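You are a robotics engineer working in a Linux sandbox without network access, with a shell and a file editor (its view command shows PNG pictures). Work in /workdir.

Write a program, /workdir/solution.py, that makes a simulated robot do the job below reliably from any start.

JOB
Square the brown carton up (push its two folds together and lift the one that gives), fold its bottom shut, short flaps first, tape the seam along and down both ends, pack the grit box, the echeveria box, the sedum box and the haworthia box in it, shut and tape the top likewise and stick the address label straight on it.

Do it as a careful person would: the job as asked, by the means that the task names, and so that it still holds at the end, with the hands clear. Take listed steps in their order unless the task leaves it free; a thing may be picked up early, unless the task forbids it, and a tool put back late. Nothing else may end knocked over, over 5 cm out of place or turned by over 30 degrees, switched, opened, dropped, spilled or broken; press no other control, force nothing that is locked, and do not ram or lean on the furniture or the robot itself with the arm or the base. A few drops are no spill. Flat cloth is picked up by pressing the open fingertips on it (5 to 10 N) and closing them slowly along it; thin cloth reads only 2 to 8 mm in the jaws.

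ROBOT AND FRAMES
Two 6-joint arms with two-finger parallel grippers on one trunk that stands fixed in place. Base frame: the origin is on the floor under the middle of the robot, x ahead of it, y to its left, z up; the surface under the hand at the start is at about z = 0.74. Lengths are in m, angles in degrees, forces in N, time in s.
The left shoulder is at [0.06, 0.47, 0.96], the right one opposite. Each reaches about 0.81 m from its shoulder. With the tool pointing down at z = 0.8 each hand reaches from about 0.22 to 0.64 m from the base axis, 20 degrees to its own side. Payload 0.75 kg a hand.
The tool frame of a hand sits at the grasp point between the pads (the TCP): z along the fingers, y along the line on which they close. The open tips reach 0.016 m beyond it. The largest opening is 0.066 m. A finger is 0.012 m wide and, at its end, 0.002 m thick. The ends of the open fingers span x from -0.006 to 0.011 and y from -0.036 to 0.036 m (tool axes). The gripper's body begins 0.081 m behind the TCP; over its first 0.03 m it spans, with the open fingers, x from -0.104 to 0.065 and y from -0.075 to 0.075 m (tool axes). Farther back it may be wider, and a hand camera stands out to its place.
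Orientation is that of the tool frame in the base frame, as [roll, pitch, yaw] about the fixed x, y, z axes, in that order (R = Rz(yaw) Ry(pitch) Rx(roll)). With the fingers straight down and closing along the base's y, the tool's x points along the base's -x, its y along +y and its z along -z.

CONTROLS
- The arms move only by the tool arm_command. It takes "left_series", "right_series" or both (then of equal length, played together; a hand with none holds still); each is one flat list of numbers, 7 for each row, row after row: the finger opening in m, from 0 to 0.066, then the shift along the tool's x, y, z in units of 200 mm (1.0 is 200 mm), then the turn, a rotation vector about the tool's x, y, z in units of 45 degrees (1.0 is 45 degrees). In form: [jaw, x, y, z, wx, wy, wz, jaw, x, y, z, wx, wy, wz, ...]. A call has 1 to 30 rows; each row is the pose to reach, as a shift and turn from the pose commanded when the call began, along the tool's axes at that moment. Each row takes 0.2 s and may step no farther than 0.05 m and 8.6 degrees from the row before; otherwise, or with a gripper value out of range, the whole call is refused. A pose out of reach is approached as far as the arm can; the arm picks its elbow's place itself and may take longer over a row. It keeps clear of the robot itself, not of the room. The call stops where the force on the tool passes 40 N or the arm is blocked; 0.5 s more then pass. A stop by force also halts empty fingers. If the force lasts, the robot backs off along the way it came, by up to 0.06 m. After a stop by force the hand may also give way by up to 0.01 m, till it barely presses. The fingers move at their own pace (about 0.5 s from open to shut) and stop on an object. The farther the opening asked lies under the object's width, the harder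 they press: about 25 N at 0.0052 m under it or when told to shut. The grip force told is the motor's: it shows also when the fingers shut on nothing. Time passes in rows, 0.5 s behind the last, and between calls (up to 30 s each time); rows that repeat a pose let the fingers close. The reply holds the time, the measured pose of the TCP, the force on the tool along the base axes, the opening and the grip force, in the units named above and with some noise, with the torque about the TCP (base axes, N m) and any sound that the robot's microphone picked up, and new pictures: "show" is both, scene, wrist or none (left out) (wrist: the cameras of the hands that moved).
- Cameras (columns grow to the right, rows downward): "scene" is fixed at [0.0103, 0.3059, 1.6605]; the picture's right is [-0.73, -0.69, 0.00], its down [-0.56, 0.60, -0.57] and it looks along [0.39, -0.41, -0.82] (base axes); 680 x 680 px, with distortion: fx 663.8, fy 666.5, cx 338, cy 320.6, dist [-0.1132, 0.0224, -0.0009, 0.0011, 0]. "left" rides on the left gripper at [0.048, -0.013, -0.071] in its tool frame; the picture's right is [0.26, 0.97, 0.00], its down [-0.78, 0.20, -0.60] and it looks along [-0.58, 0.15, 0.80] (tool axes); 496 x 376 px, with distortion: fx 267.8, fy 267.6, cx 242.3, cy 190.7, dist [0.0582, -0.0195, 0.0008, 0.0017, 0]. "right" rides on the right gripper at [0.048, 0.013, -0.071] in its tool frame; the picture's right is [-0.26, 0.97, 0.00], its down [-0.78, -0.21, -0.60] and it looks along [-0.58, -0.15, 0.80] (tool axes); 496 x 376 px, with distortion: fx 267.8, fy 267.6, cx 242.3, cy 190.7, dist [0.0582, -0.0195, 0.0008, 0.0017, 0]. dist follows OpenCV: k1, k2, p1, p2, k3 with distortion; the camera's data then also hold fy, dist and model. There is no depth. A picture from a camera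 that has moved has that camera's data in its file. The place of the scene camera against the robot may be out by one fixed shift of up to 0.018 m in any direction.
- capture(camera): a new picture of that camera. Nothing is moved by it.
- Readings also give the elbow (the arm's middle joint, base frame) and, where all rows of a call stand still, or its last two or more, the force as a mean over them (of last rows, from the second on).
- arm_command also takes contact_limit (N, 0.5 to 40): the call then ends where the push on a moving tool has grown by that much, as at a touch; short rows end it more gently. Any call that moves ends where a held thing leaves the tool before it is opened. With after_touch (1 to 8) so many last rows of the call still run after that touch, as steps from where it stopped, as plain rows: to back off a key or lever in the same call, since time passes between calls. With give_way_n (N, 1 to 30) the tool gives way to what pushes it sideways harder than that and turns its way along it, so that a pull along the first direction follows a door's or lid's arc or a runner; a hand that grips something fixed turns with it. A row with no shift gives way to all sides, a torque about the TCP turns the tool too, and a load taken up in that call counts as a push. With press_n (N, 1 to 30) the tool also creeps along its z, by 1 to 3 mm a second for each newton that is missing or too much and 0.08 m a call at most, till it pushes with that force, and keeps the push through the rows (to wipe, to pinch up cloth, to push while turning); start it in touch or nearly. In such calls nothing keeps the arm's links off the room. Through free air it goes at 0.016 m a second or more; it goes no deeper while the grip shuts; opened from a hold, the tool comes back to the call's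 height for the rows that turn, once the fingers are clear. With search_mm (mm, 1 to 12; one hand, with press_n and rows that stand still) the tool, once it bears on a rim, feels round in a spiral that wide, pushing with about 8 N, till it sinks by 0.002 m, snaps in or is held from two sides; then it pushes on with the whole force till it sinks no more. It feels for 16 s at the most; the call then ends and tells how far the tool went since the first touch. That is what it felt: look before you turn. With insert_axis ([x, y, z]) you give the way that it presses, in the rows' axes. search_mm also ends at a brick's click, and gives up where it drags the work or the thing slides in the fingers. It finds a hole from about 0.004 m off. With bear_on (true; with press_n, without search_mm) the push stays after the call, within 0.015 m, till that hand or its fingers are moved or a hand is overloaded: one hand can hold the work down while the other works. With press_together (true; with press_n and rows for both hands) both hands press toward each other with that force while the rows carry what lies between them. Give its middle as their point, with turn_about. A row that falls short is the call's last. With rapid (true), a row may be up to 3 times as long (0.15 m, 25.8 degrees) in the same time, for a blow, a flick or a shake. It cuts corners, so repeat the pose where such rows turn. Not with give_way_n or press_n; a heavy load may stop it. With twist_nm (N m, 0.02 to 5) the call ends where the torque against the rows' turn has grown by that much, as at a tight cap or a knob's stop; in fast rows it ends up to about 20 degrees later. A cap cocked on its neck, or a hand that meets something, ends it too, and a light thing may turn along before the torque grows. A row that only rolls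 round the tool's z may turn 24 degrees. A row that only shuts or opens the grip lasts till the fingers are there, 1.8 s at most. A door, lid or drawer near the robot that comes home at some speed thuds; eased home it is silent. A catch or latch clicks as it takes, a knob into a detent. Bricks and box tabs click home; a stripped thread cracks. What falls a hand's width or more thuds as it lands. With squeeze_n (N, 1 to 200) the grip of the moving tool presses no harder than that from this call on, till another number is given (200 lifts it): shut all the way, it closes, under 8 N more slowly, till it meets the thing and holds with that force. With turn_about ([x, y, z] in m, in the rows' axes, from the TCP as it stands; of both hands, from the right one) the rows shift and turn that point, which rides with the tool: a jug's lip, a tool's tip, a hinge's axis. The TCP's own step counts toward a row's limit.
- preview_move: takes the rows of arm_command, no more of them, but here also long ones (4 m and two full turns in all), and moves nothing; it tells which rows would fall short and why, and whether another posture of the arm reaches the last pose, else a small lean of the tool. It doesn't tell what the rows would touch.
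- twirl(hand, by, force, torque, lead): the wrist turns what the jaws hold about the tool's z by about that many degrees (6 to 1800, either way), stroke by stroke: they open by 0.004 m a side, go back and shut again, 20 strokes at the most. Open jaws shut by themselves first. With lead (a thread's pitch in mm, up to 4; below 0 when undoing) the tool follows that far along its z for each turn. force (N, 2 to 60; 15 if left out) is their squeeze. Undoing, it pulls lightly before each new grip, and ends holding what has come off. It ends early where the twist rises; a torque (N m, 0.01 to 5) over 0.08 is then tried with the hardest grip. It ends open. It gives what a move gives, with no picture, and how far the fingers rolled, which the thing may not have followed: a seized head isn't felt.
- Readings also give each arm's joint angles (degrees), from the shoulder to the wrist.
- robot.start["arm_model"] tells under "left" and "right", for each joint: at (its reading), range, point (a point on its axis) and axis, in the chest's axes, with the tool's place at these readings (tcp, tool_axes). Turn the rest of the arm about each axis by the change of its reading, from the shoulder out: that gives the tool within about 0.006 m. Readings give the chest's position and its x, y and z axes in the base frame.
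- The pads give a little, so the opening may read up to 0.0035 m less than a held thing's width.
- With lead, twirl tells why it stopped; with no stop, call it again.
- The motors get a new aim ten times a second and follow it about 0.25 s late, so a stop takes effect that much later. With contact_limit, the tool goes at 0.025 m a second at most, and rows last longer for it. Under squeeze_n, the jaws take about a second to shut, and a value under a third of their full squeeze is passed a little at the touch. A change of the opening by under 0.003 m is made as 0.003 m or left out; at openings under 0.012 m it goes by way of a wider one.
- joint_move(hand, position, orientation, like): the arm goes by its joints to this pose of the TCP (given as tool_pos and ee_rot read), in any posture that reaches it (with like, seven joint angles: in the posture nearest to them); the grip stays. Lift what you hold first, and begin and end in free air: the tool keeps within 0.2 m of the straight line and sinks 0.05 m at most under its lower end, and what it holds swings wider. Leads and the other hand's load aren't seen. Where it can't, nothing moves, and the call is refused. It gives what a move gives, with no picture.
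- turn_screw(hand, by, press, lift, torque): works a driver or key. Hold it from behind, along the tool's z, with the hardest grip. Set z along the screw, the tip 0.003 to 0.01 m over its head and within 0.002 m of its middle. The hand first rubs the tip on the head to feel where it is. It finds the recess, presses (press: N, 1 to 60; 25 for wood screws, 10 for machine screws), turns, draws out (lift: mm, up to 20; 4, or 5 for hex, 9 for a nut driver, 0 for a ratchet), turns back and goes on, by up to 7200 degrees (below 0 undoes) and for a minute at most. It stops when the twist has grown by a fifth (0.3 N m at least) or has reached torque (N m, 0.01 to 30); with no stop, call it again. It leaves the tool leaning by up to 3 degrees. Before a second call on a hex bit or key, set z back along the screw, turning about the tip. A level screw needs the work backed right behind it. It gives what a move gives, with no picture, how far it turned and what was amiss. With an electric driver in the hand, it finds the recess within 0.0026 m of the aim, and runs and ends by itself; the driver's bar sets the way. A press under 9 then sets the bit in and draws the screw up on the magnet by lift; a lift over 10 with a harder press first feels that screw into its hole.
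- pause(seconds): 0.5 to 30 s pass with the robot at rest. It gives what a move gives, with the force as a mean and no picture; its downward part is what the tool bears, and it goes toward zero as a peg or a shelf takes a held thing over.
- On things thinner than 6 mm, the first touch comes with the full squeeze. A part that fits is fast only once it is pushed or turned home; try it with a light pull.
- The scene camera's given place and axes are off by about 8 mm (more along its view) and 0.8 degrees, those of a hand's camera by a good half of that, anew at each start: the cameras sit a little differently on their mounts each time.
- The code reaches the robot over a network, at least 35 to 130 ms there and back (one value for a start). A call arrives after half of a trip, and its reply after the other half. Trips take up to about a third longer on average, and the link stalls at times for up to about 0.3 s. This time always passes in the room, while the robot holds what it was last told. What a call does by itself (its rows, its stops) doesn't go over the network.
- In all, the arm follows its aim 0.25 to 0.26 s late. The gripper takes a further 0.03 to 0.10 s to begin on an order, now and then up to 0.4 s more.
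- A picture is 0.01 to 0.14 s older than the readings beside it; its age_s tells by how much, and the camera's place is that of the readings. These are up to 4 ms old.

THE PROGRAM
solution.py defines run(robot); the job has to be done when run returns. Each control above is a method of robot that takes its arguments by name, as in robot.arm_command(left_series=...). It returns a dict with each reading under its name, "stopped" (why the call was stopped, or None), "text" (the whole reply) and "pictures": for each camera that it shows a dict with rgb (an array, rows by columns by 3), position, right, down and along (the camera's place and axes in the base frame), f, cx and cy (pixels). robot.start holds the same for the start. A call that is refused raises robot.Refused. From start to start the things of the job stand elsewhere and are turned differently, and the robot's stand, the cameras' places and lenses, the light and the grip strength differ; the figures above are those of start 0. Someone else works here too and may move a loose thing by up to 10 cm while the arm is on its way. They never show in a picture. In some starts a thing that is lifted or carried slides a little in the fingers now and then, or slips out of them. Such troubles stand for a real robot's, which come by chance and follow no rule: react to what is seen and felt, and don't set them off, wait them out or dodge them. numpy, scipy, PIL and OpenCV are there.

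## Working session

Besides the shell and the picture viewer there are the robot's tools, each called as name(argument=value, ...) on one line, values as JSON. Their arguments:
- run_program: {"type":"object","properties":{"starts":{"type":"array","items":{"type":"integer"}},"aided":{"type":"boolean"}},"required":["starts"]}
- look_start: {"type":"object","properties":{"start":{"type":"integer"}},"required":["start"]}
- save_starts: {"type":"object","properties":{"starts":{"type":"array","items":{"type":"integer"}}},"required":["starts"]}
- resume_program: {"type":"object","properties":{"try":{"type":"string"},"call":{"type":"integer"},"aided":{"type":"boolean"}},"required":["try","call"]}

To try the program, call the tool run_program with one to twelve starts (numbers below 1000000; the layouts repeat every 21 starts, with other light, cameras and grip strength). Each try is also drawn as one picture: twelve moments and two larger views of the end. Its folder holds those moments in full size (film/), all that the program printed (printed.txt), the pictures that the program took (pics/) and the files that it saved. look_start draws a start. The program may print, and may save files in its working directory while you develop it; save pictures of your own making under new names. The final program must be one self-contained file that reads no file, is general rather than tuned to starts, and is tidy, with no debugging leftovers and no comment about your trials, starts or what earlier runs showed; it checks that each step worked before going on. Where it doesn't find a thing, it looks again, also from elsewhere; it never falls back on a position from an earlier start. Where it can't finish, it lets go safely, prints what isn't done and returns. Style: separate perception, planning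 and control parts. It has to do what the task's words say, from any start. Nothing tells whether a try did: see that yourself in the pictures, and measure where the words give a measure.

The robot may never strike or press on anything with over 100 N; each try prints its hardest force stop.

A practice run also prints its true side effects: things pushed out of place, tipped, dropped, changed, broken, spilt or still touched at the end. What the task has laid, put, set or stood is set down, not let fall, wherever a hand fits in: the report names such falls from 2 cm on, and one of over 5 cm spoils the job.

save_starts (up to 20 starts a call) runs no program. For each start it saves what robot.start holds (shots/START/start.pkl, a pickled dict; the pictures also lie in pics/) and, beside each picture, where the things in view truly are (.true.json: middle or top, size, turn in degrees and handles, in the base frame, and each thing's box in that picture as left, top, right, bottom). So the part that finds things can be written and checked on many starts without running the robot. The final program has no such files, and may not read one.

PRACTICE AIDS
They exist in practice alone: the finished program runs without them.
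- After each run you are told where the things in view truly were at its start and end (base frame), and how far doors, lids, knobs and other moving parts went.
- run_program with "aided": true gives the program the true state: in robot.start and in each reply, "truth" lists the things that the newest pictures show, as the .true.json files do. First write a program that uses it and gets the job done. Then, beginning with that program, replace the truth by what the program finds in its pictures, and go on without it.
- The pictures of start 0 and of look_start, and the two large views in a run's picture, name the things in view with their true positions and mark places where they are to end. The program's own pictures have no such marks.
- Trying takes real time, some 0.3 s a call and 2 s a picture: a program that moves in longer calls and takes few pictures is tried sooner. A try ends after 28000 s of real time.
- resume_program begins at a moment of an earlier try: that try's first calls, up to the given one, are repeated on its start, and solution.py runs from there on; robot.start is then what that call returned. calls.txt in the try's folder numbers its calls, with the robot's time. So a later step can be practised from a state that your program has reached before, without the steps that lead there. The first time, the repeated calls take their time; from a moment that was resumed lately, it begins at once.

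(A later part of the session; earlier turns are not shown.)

```bash
cd /workdir && cat src/0_head.py src/1_geometry.py src/2b_things.py src/3a_body.py
```

```text
"""Erect a flat carton, tape its bottom, pack four boxes, tape its top and label it.

Lengths are in m, angles in degrees, forces in N; places are in the base frame.
The file has five parts: geometry, perception, planning, control and the job.
"""
import copy
import itertools
import math
from dataclasses import dataclass, field, replace
from functools import cached_property, lru_cache

import cv2
import numpy as np
from scipy.spatial.distance import cdist
from scipy.spatial.transform import Rotation

HANDS = ("left", "right")
OTHER = {"left": "right", "right": "left"}
TABLE = 0.74
OPEN = 0.066
TIP = 0.016


class Failure(Exception):
    """A step that could not be done."""
# ----------------------------------------------------------------------------
# Geometry and arm kinematics
# ----------------------------------------------------------------------------

def vec(*values):
    return np.array(values, float)


UP = vec(0, 0, 1)


def norm(v):
    return float(np.linalg.norm(v))


def unit(v):
    v = np.asarray(v, float)
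    return v / np.linalg.norm(v, axis=-1, keepdims=True)


def sin(a):
    return math.sin(math.radians(a))


def cos(a):
    return math.cos(math.radians(a))


def wrap(a, period=360):
    return (a + period / 2) % period - period / 2


def heading(v):
    return math.degrees(math.atan2(v[1], v[0]))


def grid_points(*axes):
    return np.array(list(itertools.product(*axes)), float)


def rx(a):
    return np.array([[1, 0, 0], [0, cos(a), -sin(a)], [0, sin(a), cos(a)]])


def ry(a):
    return np.array([[cos(a), 0, sin(a)], [0, 1, 0], [-sin(a), 0, cos(a)]])


def rz(a):
    return np.array([[cos(a), -sin(a), 0], [sin(a), cos(a), 0], [0, 0, 1]])


def turn_of(R):
    return np.degrees(Rotation.from_matrix(R).as_rotvec())


def turned(v):
    return Rotation.from_rotvec(np.radians(v)).as_matrix()


def aim(yaw, lean, roll=0):
    """Tool pointing down, its tip leaned toward the azimuth `yaw`, rolled about itself."""
    return rz(yaw) @ ry(180 - lean) @ rz(roll)


def frame(z, y):
    """Axes with the given z, and y as near to the given y as can be."""
    z = unit(z)
    y = unit(y - z * np.dot(y, z))
    return np.column_stack([np.cross(y, z), y, z])


SIDE = {"left": -1, "right": 1}
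SHOULDER = {"left": vec(0.06, 0.47, 0.96), "right": vec(0.06, -0.47, 0.96)}
UPPER_ARM, FOREARM, HAND, ARM_BEND = 0.30594, 0.3, 0.2, 11.31
JOINT_LOW = vec(-175, -104, 16, -175, -105, -175)
JOINT_HIGH = vec(175, 70, 178, 175, 126, 175)


def forward(hand, q):
    """TCP, tool axes, elbow and wrist for the six joint angles."""
    side = SIDE[hand]
    base = rz(side * q[0])
    elbow = SHOULDER[hand] + base @ ry(q[1] + ARM_BEND)[:, 2] * UPPER_ARM
    fore = base @ ry(q[1] + q[2])
    wrist = elbow + fore[:, 2] * FOREARM
    R = fore @ rz(side * q[3]) @ ry(q[4]) @ rz(side * q[5])
    return wrist + R[:, 2] * HAND, R, elbow, wrist


def joint_axes(hand, q):
    """Direction of each joint's axis and a point on it."""
    side = SIDE[hand]
    _, R, elbow, wrist = forward(hand, q)
    base = rz(side * q[0])
    fore = base @ ry(q[1] + q[2])
    axes = [side * UP, base[:, 1], base[:, 1], side * fore[:, 2],
            (fore @ rz(side * q[3]))[:, 1], side * R[:, 2]]
    return np.array(axes), np.array([SHOULDER[hand]] * 2 + [elbow] + [wrist] * 3)


def inverse(hand, p, R, flipped=False):
    """Joint angles for a tool pose with either bend of the wrist; None if out of reach."""
    side = SIDE[hand]
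    w = p - R[:, 2] * HAND - SHOULDER[hand]
    c = (w @ w - UPPER_ARM ** 2 - FOREARM ** 2) / (2 * UPPER_ARM * FOREARM)
    if c > 1:
        return None
    bend = math.acos(max(c, -1))
    lift = (math.atan2(math.hypot(w[0], w[1]), w[2])
            - math.atan2(FOREARM * math.sin(bend), UPPER_ARM + FOREARM * math.cos(bend)))
    yaw, q2, q3 = heading(w), math.degrees(lift) - ARM_BEND, math.degrees(bend) + ARM_BEND
    M = (rz(yaw) @ ry(q2 + q3)).T @ R
    q4, q6 = heading(M[:, 2]), heading((-M[2, 0], M[2, 1]))
    q5 = math.degrees(math.acos(min(1, max(-1, M[2, 2]))))
    if flipped:
        q4, q5, q6 = wrap(q4 + 180), -q5, wrap(q6 + 180)
    return vec(side * yaw, q2, q3, side * q4, q5, side * q6)


def inverse_near(hand, p, R, near):
    """The joint angles that continue from `near` without a jump."""
    q = inverse(hand, p, R)
    if q is None:
        return None
    other = q * vec(1, 1, 1, 1, -1, 1) + vec(0, 0, 0, 180, 0, 180)
    return min((near + wrap(k - near) for k in (q, other)), key=lambda k: np.abs(k - near).sum())


def joint_margin(q):
    return -math.inf if q is None else float(min((q - JOINT_LOW).min(), (JOINT_HIGH - q).min()))


@dataclass
class Block:
    """A box in space: its middle, its axes and its three edge lengths."""
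    centre: np.ndarray
    R: np.ndarray
    size: np.ndarray

    @property
    def yaw(self):
        return heading(self.R[:, 0])

    def at(self, *local):
        return self.centre + self.R @ vec(*local)

    def way(self, *local):
        return self.R @ vec(*local)

    def corners(self):
        signs = np.array(list(itertools.product((-0.5, 0.5), repeat=3)))
        return self.centre + (signs * self.size) @ self.R.T

    def lattice(self, spacing=0.03):
        """Points that fill the box, no farther apart than this."""
        steps = [np.linspace(-s / 2, s / 2, 1 + math.ceil(s / spacing)) for s in self.size]
        return self.centre + grid_points(*steps) @ self.R.T

    def distance(self, points):
        """Signed distance of each point from the box."""
        d = np.abs((points - self.centre) @ self.R) - self.size / 2
        return np.linalg.norm(np.maximum(d, 0), axis=-1) + np.minimum(d.max(-1), 0)


@dataclass
class Goal:
    """A pose of the TCP, the opening of the fingers, and the force and torque to exert there."""
    p: np.ndarray
    R: np.ndarray
    jaw: float = None
    push: np.ndarray = field(default_factory=lambda: np.zeros(3))
    twist: np.ndarray = field(default_factory=lambda: np.zeros(3))

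    def shifted(self, shift, **changes):
        """The goal moved into free air, where it pushes on nothing."""
        return replace(Goal(self.p + shift, self.R, self.jaw), **changes)

    @property
    def tip(self):
        return self.p + self.R[:, 2] * TIP


def tip_goal(tip, R, jaw=None, push=(0, 0, 0)):
    """The goal that puts the middle between the fingertips at `tip`."""
    return Goal(tip - R[:, 2] * TIP, R, jaw, vec(*push))


def touch_goal(point, normal, R, force=0.0, jaw=0.0):
    """The goal where the fingertips bear on a face at `point`, against its normal."""
    across = R.T @ normal
    corner = vec(0.0025 - 0.006 * np.clip(4 * across[0], -1, 1),
                 0 if jaw else -0.002 * np.clip(4 * across[1], -1, 1), TIP)
    return Goal(point - R @ corner, R, jaw, -force * normal)
# ----------------------------------------------------------------------------
# Perception: the things of the job
# ----------------------------------------------------------------------------

LENGTH, WIDTH, HEIGHT, FLAP, CARD = 0.22, 0.15, 0.096, 0.075, 0.0035
BOX_SIZES = {"grit": vec(0.075, 0.045, 0.032), "echeveria": vec(0.085, 0.05, 0.04),
             "sedum": vec(0.085, 0.05, 0.04), "haworthia": vec(0.085, 0.05, 0.04)}
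BOX_COLOURS = {"grit": "white", "echeveria": "green", "sedum": "yellow", "haworthia": "pink"}
FLAT = vec(LENGTH + WIDTH, HEIGHT + 2 * FLAP, 0.009)
FEEDER, LABEL = vec(0.12, 0.118, 0.075), vec(0.07, 0.1, 0)
GUN, ROLLER, GUN_GRIP = vec(0.307, 0.125, 0.058), vec(0.1415, -0.0505, 0), vec(-0.046, -0.017, -0.002)
RING = np.array([(cos(a), sin(a), 0) for a in range(0, 360, 12)])
GUN_ROLL = np.vstack([vec(0.037, 0.0092, z) + 0.054 * RING for z in (-0.019, 0.024)])
GUN_HUB = vec(0.037, 0.0092, 0.024) + 0.0362 * RING
GUN_HANDLE = np.vstack([Block(vec(-0.0853, -0.017, -0.0014), np.eye(3),
                              vec(0.1265, 0.013, 0.03) + 0.006 * axis).corners()
                        for axis in np.eye(3)])
RIGHT, FAR, LEFT, NEAR = range(4)


def standing_at(pose, size):
    """The block that stands on the table at a pose of x, y and yaw."""
    return Block(vec(pose[0], pose[1], TABLE + size[2] / 2), rz(pose[2]), size)


def pose_of(block):
    return vec(block.centre[0], block.centre[1], block.yaw)


def is_near(a, b, shift, turn):
    return norm(a[:2] - b[:2]) < shift and abs(wrap(a[2] - b[2])) < turn


def feeder_of(label):
    return standing_at((*label.at(0, 0.0335, 0)[:2], label.yaw), FEEDER)


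def gun_blocks(gun):
    """The gun's handle, nose and roll."""
    parts = [((-0.085, -0.017), 0, (0.137, 0.022)), ((0.09, -0.035), 0, (0.13, 0.055))]
    parts += [((0.037, 0.009), turn, (0.106, 0.03)) for turn in range(0, 180, 30)]
    return [Block(gun.at(*at, 0), gun.R @ rz(turn), vec(*size, GUN[2])) for at, turn, size in parts]


@dataclass(frozen=True)
class Carton:
    """The opened carton: "lying" with a mouth toward the robot, "bottom up" or "upright"."""
    stance: str
    pose: np.ndarray                    # x, y and yaw of its middle
    skew: float = 0.0                   # how far its end walls are from square
    flaps: tuple = (0, 0, 0, 0)         # how far each flap round the mouth leans in

    @property
    def depth(self):
        return HEIGHT + (0.004 if self.stance == "upright" else FLAP)

    @cached_property
    def rim(self):
        """The middle of the mouth, with x along the long walls and z out of the mouth."""
        x, y, yaw = self.pose
        if self.stance != "lying":
            return Block(vec(x, y, TABLE + self.depth), rz(yaw), np.zeros(3))
        R = rz(yaw) @ rx(90)
        middle = vec(x, y, TABLE + 0.003 + WIDTH / 2 * cos(self.skew))
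        return Block(middle + R[:, 2] * HEIGHT / 2, R, np.zeros(3))

    def with_flaps(self, angles):
        return replace(self, flaps=tuple(angles.get(side, self.flaps[side]) for side in range(4)))

    def plates(self):
        """The four walls, then the four flaps round the mouth."""
        walls, flaps = [], []
        for side, lean in enumerate(self.flaps):
            short = side in (RIGHT, LEFT)
            axes = self.rim.R @ rz(90 * side + self.skew * short)
            out = self.rim.R @ rz(90 * side + self.skew * (not short))[:, 0]
            hinge = self.rim.centre + out * (LENGTH if short else WIDTH) / 2
            span = WIDTH if short else LENGTH
            walls.append(Block(hinge - axes[:, 2] * self.depth / 2, axes,
                               vec(CARD, span + CARD, self.depth)))
            axes = axes @ ry(-lean)
            flaps.append(Block(hinge + axes[:, 2] * FLAP / 2, axes, vec(CARD, span - CARD, FLAP)))
        return walls + flaps
# ----------------------------------------------------------------------------
# Planning: the robot's shape, clearances and postures
# ----------------------------------------------------------------------------

def finger_points(jaw, side, depths=(0, 0.015, 0.035, 0.055, 0.075, 0.095)):
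    """Points on the edges of one wedge-shaped finger, in the tool's axes."""
    return np.array([(0.0025 + sx * (0.006 + 0.305 * min(d, 0.075)),
                      side * (jaw / 2 + across), TIP - d)
                     for d in depths for sx in (-1, 1)
                     for across in (0.07 * d, 0.002 + 0.384 * min(d, 0.08))])


RAIL = grid_points((-0.035, 0.015), np.linspace(-0.072, 0.072, 7), (-0.081, -0.115))
HOUSING = np.array([(x, y, z) for x, z in ((-0.064, -0.113), (-0.083, -0.104), (-0.102, -0.095),
                                           (-0.118, -0.122), (-0.08, -0.145))
                    for y in (-0.022, 0, 0.022)])
LENS = grid_points((0.04, 0.066), (-0.024, 0.024), (-0.078, -0.1))


PLATFORM = Block(vec(-0.12, 0, 0.8), np.eye(3), vec(0.6, 1.24, 0.066))
SHOULDER_LIFT = vec(0, 1, 0, 0, 0, 0)
SWEEP = np.radians(vec(0.55, 0.55, 0.45, 0.18, 0.22, 0.08))


@lru_cache
def gripper_points(jaw):
    return np.vstack([finger_points(jaw, -1), finger_points(jaw, 1), RAIL, HOUSING, LENS])


def body_spheres(hand, q, jaw, cargo=np.zeros((0, 3))):
    """Centres and radii of spheres that outline an arm, its gripper and what that holds."""
    tcp, R, elbow, wrist = forward(hand, q)
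    hard = np.vstack([gripper_points(round(jaw, 3)), cargo])
    links = np.vstack([np.linspace(tcp - 0.135 * R[:, 2], wrist, 3),
                       np.linspace(wrist, elbow, 8)[1:],
                       np.linspace(elbow, SHOULDER[hand], 6)[1:-1]])
    return (np.vstack([tcp + hard @ R.T, links]),
            np.r_[np.zeros(len(hard)), np.full(len(links), 0.04)])


class Room:
    """What one arm has to keep clear of: blocks, the table and the spheres of the other arm."""

    def __init__(self, blocks, spheres=None):
        blocks = [PLATFORM, *blocks]
        self.centres = np.array([block.centre for block in blocks])[:, None]
        self.axes = np.array([block.R for block in blocks])
        self.halves = np.array([block.size for block in blocks])[:, None] / 2
        self.spheres = spheres

    def gap(self, points, radii, table=True):
        d = np.abs((points - self.centres) @ self.axes) - self.halves
        gaps = (np.linalg.norm(np.maximum(d, 0), axis=-1) + np.minimum(d.max(-1), 0)).min(0)
        if table:
            gaps = np.minimum(gaps, points[:, 2] - TABLE)
        if self.spheres is not None:
            gaps = np.minimum(gaps, (cdist(points, self.spheres[0]) - self.spheres[1]).min(1) - 0.015)
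        return float((gaps - radii).min())


def follow(hand, goals, first):
    """Joint angles along the goals, from those of the first; None if the arm cannot follow."""
    path = [first]
    for goal in goals[1:]:
        if path[-1] is None:
            return None
        path.append(inverse_near(hand, goal.p, goal.R, path[-1]))
    return None if path[-1] is None else np.array(path)


def ease(path):
    """How comfortable a joint path is: degrees left to the limits and to the straight wrist."""
    if path is None:
        return -math.inf
    return min(min(joint_margin(q) for q in path) - 5, np.abs(path[:, 4]).min() - 6)


def best_posture(hand, goals):
    """The first joint angles of the easier way to follow the goals, and its ease."""
    paths = [follow(hand, densified(goals), inverse(hand, goals[0].p, goals[0].R, flipped))
             for flipped in (False, True)]
    path = max(paths, key=lambda path: min(ease(path), 20))
    return (None if path is None else path[0]), ease(path)


def merit(hand, way, room, spaced=False):
    """How well the arm follows the goals clear of the room: 1 at best, under 0 if it cannot.
    Goals that are `spaced` closely enough are checked without those between them."""
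    best = -math.inf
    for flipped in (False, True):
        first = inverse(hand, way[0].p, way[0].R, flipped)
        if best < 1 and joint_margin(first) > 5:
            path = follow(hand, way if spaced else densified(way), first)
            if ease(path) > max(0, 10 * best):
                gap = min(room.gap(*body_spheres(hand, q, way[0].jaw)) for q in path)
                best = max(best, min(1, ease(path) / 10, (gap - 0.003) / 0.012))
    return best


def steps_between(a, b, shift, turn):
    return max(1, math.ceil(norm(b.p - a.p) / shift - 1e-6),
               math.ceil(norm(turn_of(a.R.T @ b.R)) / turn - 1e-6))


def between(a, b, count):
    """`count` evenly spaced goals from just after a up to b."""
    turn = turn_of(a.R.T @ b.R)
    return [Goal(a.p + (b.p - a.p) * t, a.R @ turned(turn * t), b.jaw,
                 a.push + (b.push - a.push) * t, a.twist + (b.twist - a.twist) * t)
            for t in np.arange(1, count + 1) / count]


def densified(goals, shift=0.03, turn=10):
    out = [goals[0]]
    for a, b in zip(goals, goals[1:]):
        out += between(a, b, steps_between(a, b, shift, turn))
    return out


def find_way(start, end, gap, margin=0.025):
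    """Joint angles that lead from start to end in straight legs, with `gap(q)` over the margin
    but for the ends; None if none are found. Two random trees grow toward each other."""
    ends = [(q, gap(q) - 0.002) for q in (start, end)]
    rng = np.random.default_rng(0)

    def is_free(a, b):
        for q in np.linspace(a, b, 2 + int(np.abs((b - a) * SWEEP).sum() / 0.02))[:0:-1]:
            if gap(q) < min(margin, *(g + 0.1 * np.abs((q - e) * SWEEP).sum() for e, g in ends)):
                return False
        return True

    def grow(tree, target):
        nodes = np.array([branch[-1] for branch in tree])
        branch = tree[int(np.abs((nodes - target) * SWEEP).sum(1).argmin())]
        for q in np.linspace(branch[-1], target,
                             2 + int(np.abs((target - branch[-1]) * SWEEP).sum() / 0.12))[1:]:
            if not is_free(branch[-1], q):
                return branch, False
            branch = branch + [q]
            tree.append(branch)
        return branch, True

    if is_free(start, end):
        return [end]
    for first, last in sorted(itertools.product((0, 8, 16, 24), repeat=2), key=sum)[1:]:
        way = [start, start - first * SHOULDER_LIFT, end - last * SHOULDER_LIFT, end]
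        if all(map(is_free, way, way[1:])):
            return [b for a, b in zip(way, way[1:]) if (a != b).any()]
    trees = [[[start]], [[end]]]
    for attempt in range(400):
        k = attempt % 2
        target = (start + (end - start) * rng.random() - 15 * SHOULDER_LIFT
                  + rng.normal(size=6) * vec(15, 20, 20, 20, 20, 20) * (1 + attempt / 150))
        mine, _ = grow(trees[k], np.clip(target, JOINT_LOW + 6, JOINT_HIGH - 6))
        other, met = grow(trees[1 - k], mine[-1])
        if met:
            way, legs = (mine + other[-2::-1])[::1 - 2 * k], []
            while len(way) > 1:
                way = way[next((i for i in range(len(way) - 1, 1, -1) if is_free(way[0], way[i])),
                               1):]
                legs.append(way[0])
            return legs
    return None


def hide_robot(view, q, jaw):
    """Mark the pixels of a view that the arms cover."""
    covered = np.zeros(view.free.shape, np.uint8)

    def cover(points):
        local = (points - view.p) @ view.R.T
        shown = local[:, 2] > np.maximum(0.004, 0.62 * np.hypot(local[:, 0], local[:, 1]))
        if shown.sum() > 2:
            cv2.fillConvexPoly(covered, cv2.convexHull(view.project(points[shown]).astype(int)), 1)

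    ball = unit(grid_points((-1, 0.01, 1), (-1, 0.01, 1), (-1, 0.01, 1)))
    for hand in HANDS:
        tcp, R, elbow, wrist = forward(hand, q[hand])
        parts = []
        for side in (-1, 1):
            edges = finger_points(jaw[hand], side, np.linspace(0, 0.095, 20)).reshape(-1, 4, 3)
            parts.append(np.linspace(edges[:, :, None], edges[:, None], 8).reshape(-1, 3))
        if hand != view.name:
            parts += [RAIL, HOUSING, LENS]
            for a, b, radius in ((tcp - 0.125 * R[:, 2], wrist, 0.045), (wrist, elbow, 0.045),
                                 (elbow, SHOULDER[hand], 0.055)):
                cover((np.linspace(a, b, 6)[:, None] + radius * ball).reshape(-1, 3))
        for part in parts:
            cover(tcp + part @ R.T)
    view.free &= cv2.dilate(covered, np.ones((7, 7) if view.name == "scene" else (15, 15))) == 0
```

```bash
cd /workdir && cat src/3b_plans.py
```

```text
# ----------------------------------------------------------------------------
# Planning: the hands' ways through each step
# ----------------------------------------------------------------------------

SURVEY = {
    "left": [(50, 40, 60, -20, 110, 45), (50, 35, 65, -25, 45, 90), (50, 30, 85, -75, 25, 30),
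             (70, -5, 115, -55, 65, -45), (75, 25, 95, -70, 90, -115), (35, 25, 65, -15, 95, -95),
             (-15, -20, 150, -110, -70, -155), (50, -15, 140, 0, 20, 90),
             (55, 35, 70, 140, -45, 95)],
    "right": [(65, 35, 55, -10, 90, 0), (60, 45, 55, -60, 85, 30), (35, 45, 65, 70, 60, 50),
              (60, 40, 55, 120, -75, 50), (25, -10, 145, 145, 20, -20), (-20, 15, 95, 75, 75, 0),
              (20, 5, 105, -15, 25, 5), (65, 0, 125, -125, 20, -70), (40, 40, 55, -145, -55, 140)]}
OVERVIEWS = [("right", 0.46, -0.22, 20, 60, 0.38), ("right", 0.5, -0.48, 45, 55, 0.36),
             ("right", 0.46, -0.55, -10, 65, 0.35), ("left", 0.46, -0.1, -45, 50, 0.42),
             ("left", 0.5, 0.14, -25, 65, 0.36), ("left", 0.38, 0.28, -15, 70, 0.36)]
PARKED = {"left": vec(-5, -20, 105, 0, 85, -5), "right": vec(-5, -20, 105, 0, 85, -5)}
BOARD = Block(vec(0.87, -0.2, 0.87), np.eye(3), vec(0.32, 0.9, 0.3))
WORK_PLACE = Block(vec(0.405, -0.155, TABLE), rz(-48), np.zeros(3))
WORK_AREA = [Block(WORK_PLACE.centre, WORK_PLACE.R, vec(0.25, 0.22, 0.2)),
             Block(vec(0.29, -0.01, TABLE), np.eye(3), vec(0.12, 0.12, 0.2))]
END = {"left": -1, "right": 1}


def viewpoint(target, azimuth, dip, distance):
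    """A pose that shows the target to the hand's camera, beyond the fingertips."""
    R = aim(azimuth, 44 - dip)
    return Goal(target - distance * aim(azimuth, 90 - dip)[:, 2] - R @ vec(0.048, 0, -0.071),
                R, OPEN)


def best_viewpoint(hand, target, room):
    """A pose from which the hand sees the target against the table."""
    toward = heading(target - SHOULDER[hand])
    goals = (viewpoint(target, toward + SIDE[hand] * aside, dip, distance)
             for aside in (25, 0, -25) for dip in (48, 60, 36, 72) for distance in (0.4, 0.33))
    for goal in goals:
        if merit(hand, [goal], room) >= 1:
            return goal
    raise Failure(f"the {hand} hand cannot look at {np.round(target, 2)}")


def easiest(hand, ways):
    return max(ways, key=lambda way: best_posture(hand, way)[1])


def goals_of(legs, hand):
    """A motion is a list of legs; each holds a speed and the goals of the hands that move."""
    return [goal for leg in legs for goal in leg.get(hand, [])]


def lower_wall(flat):
    """The middle of the long wall that the flat carton lies on."""
    return Block(flat.at(-WIDTH / 2, 0, -FLAT[2] / 2), flat.R, np.zeros(3))


def squaring_lane(flat):
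    """The room that the carton and the left hand take up while it is squared."""
    return Block(flat.at(-0.06, 0, 0), flat.R, vec(0.49, 0.26, 0.2))


def slide_track(flat, place):
    return [standing_at(pose, FLAT) for pose in np.linspace(pose_of(flat), pose_of(place), 4)[1:]]


def clash(blocks, others, margin):
    return any(block.distance(other.lattice(0.02)).min() < margin
               for block in blocks for other in others)


def squaring_place(flat, fixtures, boxes):
    """The flat carton's best place for squaring: in both hands' reach, clear of the fixtures,
    near to where it lies, and with few boxes to be put aside. None if there is none."""
    def cost(place):
        x, y, yaw = pose_of(lower_wall(place))
        shift = norm(place.centre - flat.centre) + abs(place.yaw - flat.yaw) / 700
        awkward = max(0, abs(x - 0.425) - 0.02) + max(0, abs(y + 0.15) - 0.04)
        awkward += max(0, abs(yaw + 80) - 12) / 500
        return (shift + 0.02 * (shift > 0) + 5 * awkward
                + 0.05 * sum(clash([squaring_lane(place)], [box], 0) for box in boxes))

    def is_clear(place):
        base, room = lower_wall(place), Room(fixtures)
        leaning = Carton("lying", pose_of(base) - 0.075 * base.R[:, 0], 45).plates()
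        return (not clash(slide_track(flat, place), fixtures, 0.004 * (place is not flat))
                and not clash(leaning + [standing_at(pose_of(base), vec(0.27, FLAT[1], 0.15))],
                              fixtures, 0.004)
                and all(merit(hand, [goal.shifted(0.016 * UP) for goal in way], room, True) > 0.5
                        for hand, way in (("left", [fold_stop(base)]),
                                          ("right", [fold_pusher(base, 0.278, 0, 0)]))))

    places = [standing_at((*(vec(x, y, 0) + rz(yaw)[:, 0] * WIDTH / 2)[:2], yaw), FLAT)
              for x, y, yaw in grid_points(np.arange(0.405, 0.47, 0.015),
                                           np.arange(-0.2, -0.07, 0.015), range(-98, -59, 6))]
    return next(filter(is_clear, sorted([flat] + places, key=cost)), None)


def sliding_legs(flat, place):
    """The open right fingertips pressing on the flat carton and drawing it to its place."""
    def way(lean, roll, across):
        def on(block, force):
            return touch_goal(block.at(0.012, across, 0.002), UP,
                              aim(block.yaw + 90, lean, roll), force, OPEN)

        return [on(flat, 0).shifted(0.08 * UP), on(flat, 0).shifted(0.015 * UP), on(flat, 0),
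                on(flat, 8), on(place, 8), on(place, 0), on(place, 0).shifted(0.08 * UP)]

    goals = max((way(*how) for how in ((0, 0, 0), (8, 0, 0), (10, 0, -0.03), (20, 0, -0.035))),
                key=lambda way: min(best_posture("right", way)[1], 15))
    return [dict(right=goals[:2], speed=0.1), dict(right=goals[2:6], speed=0.03, spin=12),
            dict(right=goals[6:], speed=0.1)]


def fold_stop(base, force=0.0):
    """The left fingertips on the table, as a stop for the flat carton's left fold."""
    return tip_goal(base.at(-0.119, 0, 0.001), aim(base.yaw, 35, -90), 0.0,
                    0.8 * force * base.R[:, 0] - 9 * UP)


def fold_pusher(base, x, z, force, lean=8, down=0):
    return tip_goal(base.at(x, 0, z), aim(base.yaw + 180, lean, 90), 0.0,
                    -force * base.R[:, 0] - down * UP)


def fold_lifter(base, angle):
    """The right fingers leading the right fold round its arc."""
    force = np.interp(angle, (6, 15, 25, 40, 55), (22, 16, 10, 5, 3))
    lean = np.interp(angle, (78, 90), (8, -24))
    low = np.interp(angle, (6, 60, 78), (0.003, 0.004, 0.022))
    overhang = 21 - lean
    return fold_pusher(base, 0.114 + 0.147 * cos(angle) + low * sin(overhang),
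                       0.002 + 0.147 * sin(angle) - low * cos(overhang), force, lean)


def opening_legs(base):
    """Both hands pushing the folds together, and the right one lifting its fold upright."""
    stop, beside = fold_stop(base), fold_pusher(base, 0.278, 0.001, 0, down=4)
    lift = [fold_lifter(base, angle) for angle in (6, 10, 15, 20, 25, 32, 40, 48, 55, 60, 70, 78, 84, 90)]
    return [dict(speed=0.08, left=[stop.shifted(rise * UP) for rise in (0.08, 0.012)],
                 right=[beside.shifted(rise * UP) for rise in (0.08, 0.012)]),
            dict(speed=0.02, left=[stop], right=[beside]),
            dict(speed=0.015, left=[fold_stop(base, force) for force in (0, 8, 14)],
                 right=[fold_pusher(base, 0.258, 0.001, 0, down=3),
                        fold_pusher(base, 0.255, 0.002, 8), fold_pusher(base, 0.254, 0.005, 14)]),
            dict(speed=0.025, left=[fold_stop(base, norm(goal.push)) for goal in lift], right=lift),
            dict(speed=0.1, left=[stop.shifted(base.way(-0.01, 0, 0.01)),
                                  stop.shifted(base.way(-0.1, 0, 0.12))])]


def overbending_way(base, start, most):
    """The right fingers leaning the opened carton far past square, since its creases spring back."""
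    return [fold_lifter(base, angle) for angle in np.linspace(start, most, 7)]


def standing_ways(rim, place):
    """The ways into the lying carton's near mouth, and on to stand it with that mouth up."""
    tube = Block(rim.at(0, 0, -HEIGHT / 2), rim.R, vec(LENGTH + 0.005, WIDTH + 0.006, FLAT[1]))
    turn = wrap(place.yaw - tube.yaw)

    def pinch(tube, roll, jaw, back=0.0, tilt=0):
        return tip_goal(tube.at(0, WIDTH / 2, HEIGHT / 2 - 0.017 + back),
                        tube.R @ rx(-tilt) @ aim(0, 0, roll), jaw)

    def on_the_way(t, lift):
        moved = Block(tube.centre + (place.centre - tube.centre) * t,
                      rz(turn * t) @ tube.R @ rx(-90 * t), tube.size)
        moved.centre[2] += TABLE + lift - moved.corners()[:, 2].min()
        return moved

    def ways(roll):
        return ([pinch(tube, roll, 0.05, 0.105, 25).shifted(0.08 * UP),
                 pinch(tube, roll, 0.05, 0.105, 25), pinch(tube, roll, 0.05, 0.05, 15),
                 pinch(tube, roll, 0.03, 0.02), pinch(tube, roll, 0.03)],
                [pinch(on_the_way(t, 0.015), roll, 0.0) for t in np.linspace(0, 1, 13)]
                + [pinch(on_the_way(1, 0), roll, 0.0)])

    enter, carry = max(map(ways, (0, 180)), key=lambda w: best_posture("right", w[0] + w[1])[1])
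    down = carry[-1]
    leave = [Goal(down.p + UP * rise, turned(place.R[:, 1] * lean) @ down.R, 0.03)
             for rise, lean in ((0.02, 0), (0.105, 15))]
    return enter, carry, leave


def short_flap_way(rim, hand, most):
    """From outside a short flap, with it far into the carton, and back out."""
    end = END[hand]

    def at(angle, roll, away=0.0):
        reach = np.interp(angle, (0, 80), (0.062, 0.04))
        normal = rim.way(end * cos(angle), 0, sin(angle))
        point = rim.at(end * (0.1065 - reach * sin(angle)), 0, reach * cos(angle))
        return touch_goal(point + normal * (CARD + away), normal,
                          aim(rim.yaw + 90 + 90 * end, np.interp(angle, (45, 110), (35, 18)), roll),
                          0 if away else np.interp(angle, (0, 45), (0, 6)))

    def way(roll):
        return ([at(0, roll, 0.025).shifted(rim.way(0.04 * end, 0, 0.04)), at(0, roll, 0.025)]
                + [at(angle, roll) for angle in np.linspace(0, most, 10)]
                + [at(75, roll, 0.01), at(60, roll, 0.02),
                   at(60, roll, 0.02).shifted(rim.way(0.06 * end, 0, 0.05))])

    return easiest(hand, map(way, (90, -90)))


def wedge_way(rim):
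    """The open right fingers going down between the short flaps, to keep both under the rim."""
    def way(twist):
        down = touch_goal(rim.at(0, -0.032, -0.018), UP, aim(rim.yaw - 90 + twist, 0), 0, OPEN)
        return [down.shifted(0.115 * UP), down.shifted(0.04 * UP), down]

    return easiest("right", map(way, (-20, 20)))


def flap_pinch(rim, angle, jaw, back=0.0):
    """The left fingers round the far long flap's end, with that flap at the given angle."""
    R = rim.R @ rx(angle)
    goal = tip_goal(rim.at(0, WIDTH / 2 - CARD / 2, 0) + R @ vec(-0.088 - back, 0, 0.052),
                    R @ aim(0, 75), jaw)
    return goal if jaw else replace(goal, push=-3 * UP, twist=rim.way(min(angle / 130, 0.3), 0, 0))


def against(pinch, pusher):
    """The pinch, bracing the carton against the other hand's level push."""
    force = -pusher.push * vec(1, 1, 0)
    return replace(pinch, push=pinch.push + force,
                   twist=pinch.twist + np.cross(pusher.tip - pinch.tip, force) * UP)


def near_flap_way(rim, start):
    """From outside the near long flap, with it down flat, and back out."""
    def at(angle, roll, away=0.0):
        reach = np.interp(angle, (-40, 0, 90), (0.055, 0.062, 0.05))
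        normal = rim.way(0, -cos(angle), sin(angle))
        point = rim.at(np.interp(angle, (45, 80), (-0.035, 0.035)),
                       reach * sin(angle) - WIDTH / 2 + CARD, reach * cos(angle))
        return touch_goal(point + normal * (CARD + away), normal, aim(rim.yaw + 90, 25, roll),
                          0 if away else np.interp(angle - start, (0, 25), (0, 5)))

    outside = at(start, 90).shifted(rim.way(0, -0.04, 0))
    return ([outside.shifted(0.07 * UP), outside]
            + [at(angle, 90) for angle in np.linspace(start, 90, 2 + int((90 - start) / 12))]
            + [at(90, 90).shifted(rim.way(0.02, -0.03, 0.06))])


def seam_press_way(rim):
    """The open left fingers laying both long flaps flat, near the left end."""
    down = touch_goal(rim.at(-0.065, 0, CARD), UP, aim(rim.yaw, 45), 12, OPEN)
    return [down.shifted(rim.way(0, 0.02, 0.1)), down.shifted(rim.way(0, 0.02, 0.06)),
            down.shifted(0.01 * UP, push=-4 * UP), down]


def steady_way(rim):
    """The left fingers bearing on the far long flap, clear of the gun's way."""
    down = touch_goal(rim.at(-0.05, 0.052, CARD), UP, aim(rim.yaw - 48, 55), 15)
    return [down.shifted(0.03 * UP), down.shifted(0.01 * UP), down]


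def gun_grip(gun):
    return Goal(gun.at(*GUN_GRIP), aim(gun.yaw, 48, 180), 0.045)


def gripped_gun():
    """The gun in the tool's axes, as that grip should leave it."""
    R = aim(0, 49.5, 180).T
    return Block(R @ vec(0.046, 0.015, 0), R, GUN)


def carrying(held, place):
    """The goal that puts a thing, given in the tool's axes, at its place."""
    R = place.R @ held.R.T
    return Goal(place.centre - R @ held.centre, R, 0.0)


def gun_turns(gun):
    """Both ways round, from over the gun's place to holding it for taping."""
    return [[replace(gun_grip(gun), jaw=0.0).shifted(0.15 * UP)]
            + [Goal(vec(0.36, -0.48, 1.0), aim(gun.yaw, 0, roll), 0.0) for roll in (180, half, 0)]
            for half in (90, -90)]


def gun_goal(held, rim, x, z, pitch, push=(0, 0)):
    """The goal that puts the held gun's roller at x and z from the rim's middle.
    A positive pitch leans the handle to the left end."""
    R = rim.R @ ry(-pitch) @ frame(vec(0, -1, 0), vec(1, 0, 0)) @ held.R.T
    return Goal(rim.at(x, 0, z) - R @ held.at(*ROLLER), R, 0.0, rim.way(push[0], 0, push[1]))


def gun_way(held, rim, *stations):
    """Goals through stations of (x, z, pitch, push along x, push along z)."""
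    stations = np.array([station + (0,) * (5 - len(station)) for station in stations], float)
    rows = [stations[0]]
    for a, b in zip(stations, stations[1:]):
        rows += list(np.linspace(a, b, 2 + int(abs(b[2] - a[2]) / 7))[1:])
    return [gun_goal(held, rim, *row[:3], row[3:]) for row in rows]


WALL, TOP = 0.1255, 0.0145
TAPING = {
    "bring": [(0.2, 0.03, 0), (0.16, -0.05, -45)],
    "start": [(0.16, -0.05, -45), (WALL, -0.05, -45), (WALL, -0.05, -45, -7), (WALL, -0.04, -45, -7, 3),
              (WALL, 0.03, -20, -7, 2), (0.105, 0.036, -5, 0, 1), (0.09, 0.036, 10), (0.09, TOP, 15),
              (0.09, TOP, 15, 0, -7), (0.085, TOP, 15, -3, -7), (0.02, TOP, 5, -3, -7),
              (0.02, TOP, 5, 0, -7)],
    "finish": [(0.02, TOP, 5, -3, -7), (-0.095, TOP, 45, -3, -7), (-0.138, TOP, 56, -3, -6),
               (-0.138, -0.002, 58), (-WALL, -0.002, 58, 9), (-WALL, -0.01, 58, 9, -3),
               (-WALL, -0.046, 58, 9, -3), (-WALL, -0.046, 58, 9)],
    "cut": [(-WALL, -0.046, 58, 9), (-WALL, -0.044, 42, 6), (-WALL - 0.003, -0.042, 32, 6)],
    "leave": [(-WALL - 0.003, -0.042, 32, 6), (-0.155, -0.04, 30), (-0.165, 0.05, 30), (-0.15, 0.11, 30),
              (-0.05, 0.09, 10), (0.2, 0.06, 0)]}


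def turning_ways(rim, place):
    """The ways of both hands to clamp the carton's end walls, turn it over and set it down.
    The open left fingers roll it and the shut right ones are its pivot. The left ones hold
    only while they are nearly square to the wall, so it is first slid to where the wrist has room."""
    start, home = rim.at(0, 0, -0.06), place.at(0, 0, 0.063)
    aside, high, low = (place.at(0.065, 0, z) for z in (start[2] - TABLE, 0.18, 0.063))

    def clamp(centre, yaw, roll, lean, away=0.0):
        along = rz(yaw)[:, 0]
        reach, force = LENGTH / 2 + CARD + away, 0 if away else 9
        return (touch_goal(centre - reach * along, -along,
                           rz(yaw) @ ry(lean) @ rx(roll) @ aim(0, 90), force, OPEN),
                touch_goal(centre + reach * along, along, aim(yaw + 150, 55), force))

    steps = {"near": [clamp(start + 0.04 * UP, rim.yaw, -180, 45, 0.025),
                      clamp(start, rim.yaw, -180, 40, 0.008)],
             "clamp": [clamp(start, rim.yaw, -180, 40)],
             "lift": [clamp(aside, place.yaw, -180, 30), clamp(aside, place.yaw, -180, 11),
                      clamp(high, place.yaw, -180, 0)],
             "roll": [clamp(high, place.yaw, roll, 0) for roll in range(-165, 1, 15)],
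             "lower": [clamp(low + rise * UP, place.yaw, 0, lean)
                       for rise, lean in ((0.06, 6), (0.012, 11))],
             "down": [clamp(low - 0.002 * UP, place.yaw, 0, 11)],
             "slide": [clamp(centre - 0.002 * UP, place.yaw, 0, 35) for centre in (low, home)],
             "leave": [clamp(home, place.yaw, 0, 35, 0.008),
                       clamp(home + 0.06 * UP, place.yaw, 0, 40, 0.025)]}
    return {name: dict(zip(HANDS, map(list, zip(*pairs)))) for name, pairs in steps.items()}


def spreading_way(rim, hand):
    """From inside a long flap, with it outward and down, and back up."""
    side, most = -END[hand], 45 if hand == "left" else 72
    R = aim(rim.yaw + 5, 45, 30) if hand == "left" else aim(rim.yaw + 180, 20, -90)

    def at(angle, away=0.0):
        normal = rim.way(0, -side * cos(angle), sin(angle))
        reach = np.interp(angle, (0, 60), (0.062, 0.052))
        point = rim.at(0.015, side * (WIDTH / 2 + reach * sin(angle)), reach * cos(angle))
        return touch_goal(point + normal * (CARD / 2 + away), normal, R,
                          0 if away else np.interp(angle, (0, 24), (0, 6)))

    return ([at(0, 0.016).shifted(0.05 * UP), at(0, 0.016)]
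            + [at(angle) for angle in np.linspace(0, most, 7)]
            + [at(0.4 * most, 0.01), at(0.4 * most, 0.01).shifted(0.06 * UP)])


LABEL_SIDE, LABEL_BITE = 0.035, 0.013


def label_ways(label, rim, roll):
    """The left hand's ways to pinch the label's free end, peel it off, and lay it on a flap."""
    R = aim(label.yaw + 90, 76, roll)

    def at_feeder(back, rise, jaw):
        return tip_goal(label.at(0, LABEL_BITE - 0.05 - back, rise), R, jaw)

    def at_carton(back, rise, dip, jaw=0.0):
        return tip_goal(rim.at(LABEL_BITE - 0.05 - back, LABEL_SIDE, CARD + rise),
                        aim(rim.yaw, 90 - dip, roll), jaw)

    return {"enter": [at_feeder(0.05, 0.03, 0.035), at_feeder(0.03, 0.002, 0.035),
                      at_feeder(0, 0.001, 0.035)],
            "peel": [at_feeder(0.004, 0.015, 0.0), at_feeder(0.025, 0.045, 0.0),
                     at_feeder(0.07, 0.11, 0.0)],
            "bring": [at_carton(0, 0.085, 8)],
            "lay": [at_carton(-0.002, 0.035, 8), at_carton(0, 0.007, 22)],
            "leave": [at_carton(0, 0.008, 24, 0.008), at_carton(0.03, 0.012, 24, 0.008),
                      at_carton(0.07, 0.06, 24, 0.008)]}


def label_press(rim, x, jaw, force=5.0, rise=0.0):
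    """The right fingertips on the label."""
    return touch_goal(rim.at(x, LABEL_SIDE, CARD + rise), UP, aim(rim.yaw + 180, 25),
                      0 if rise else force, jaw)
```

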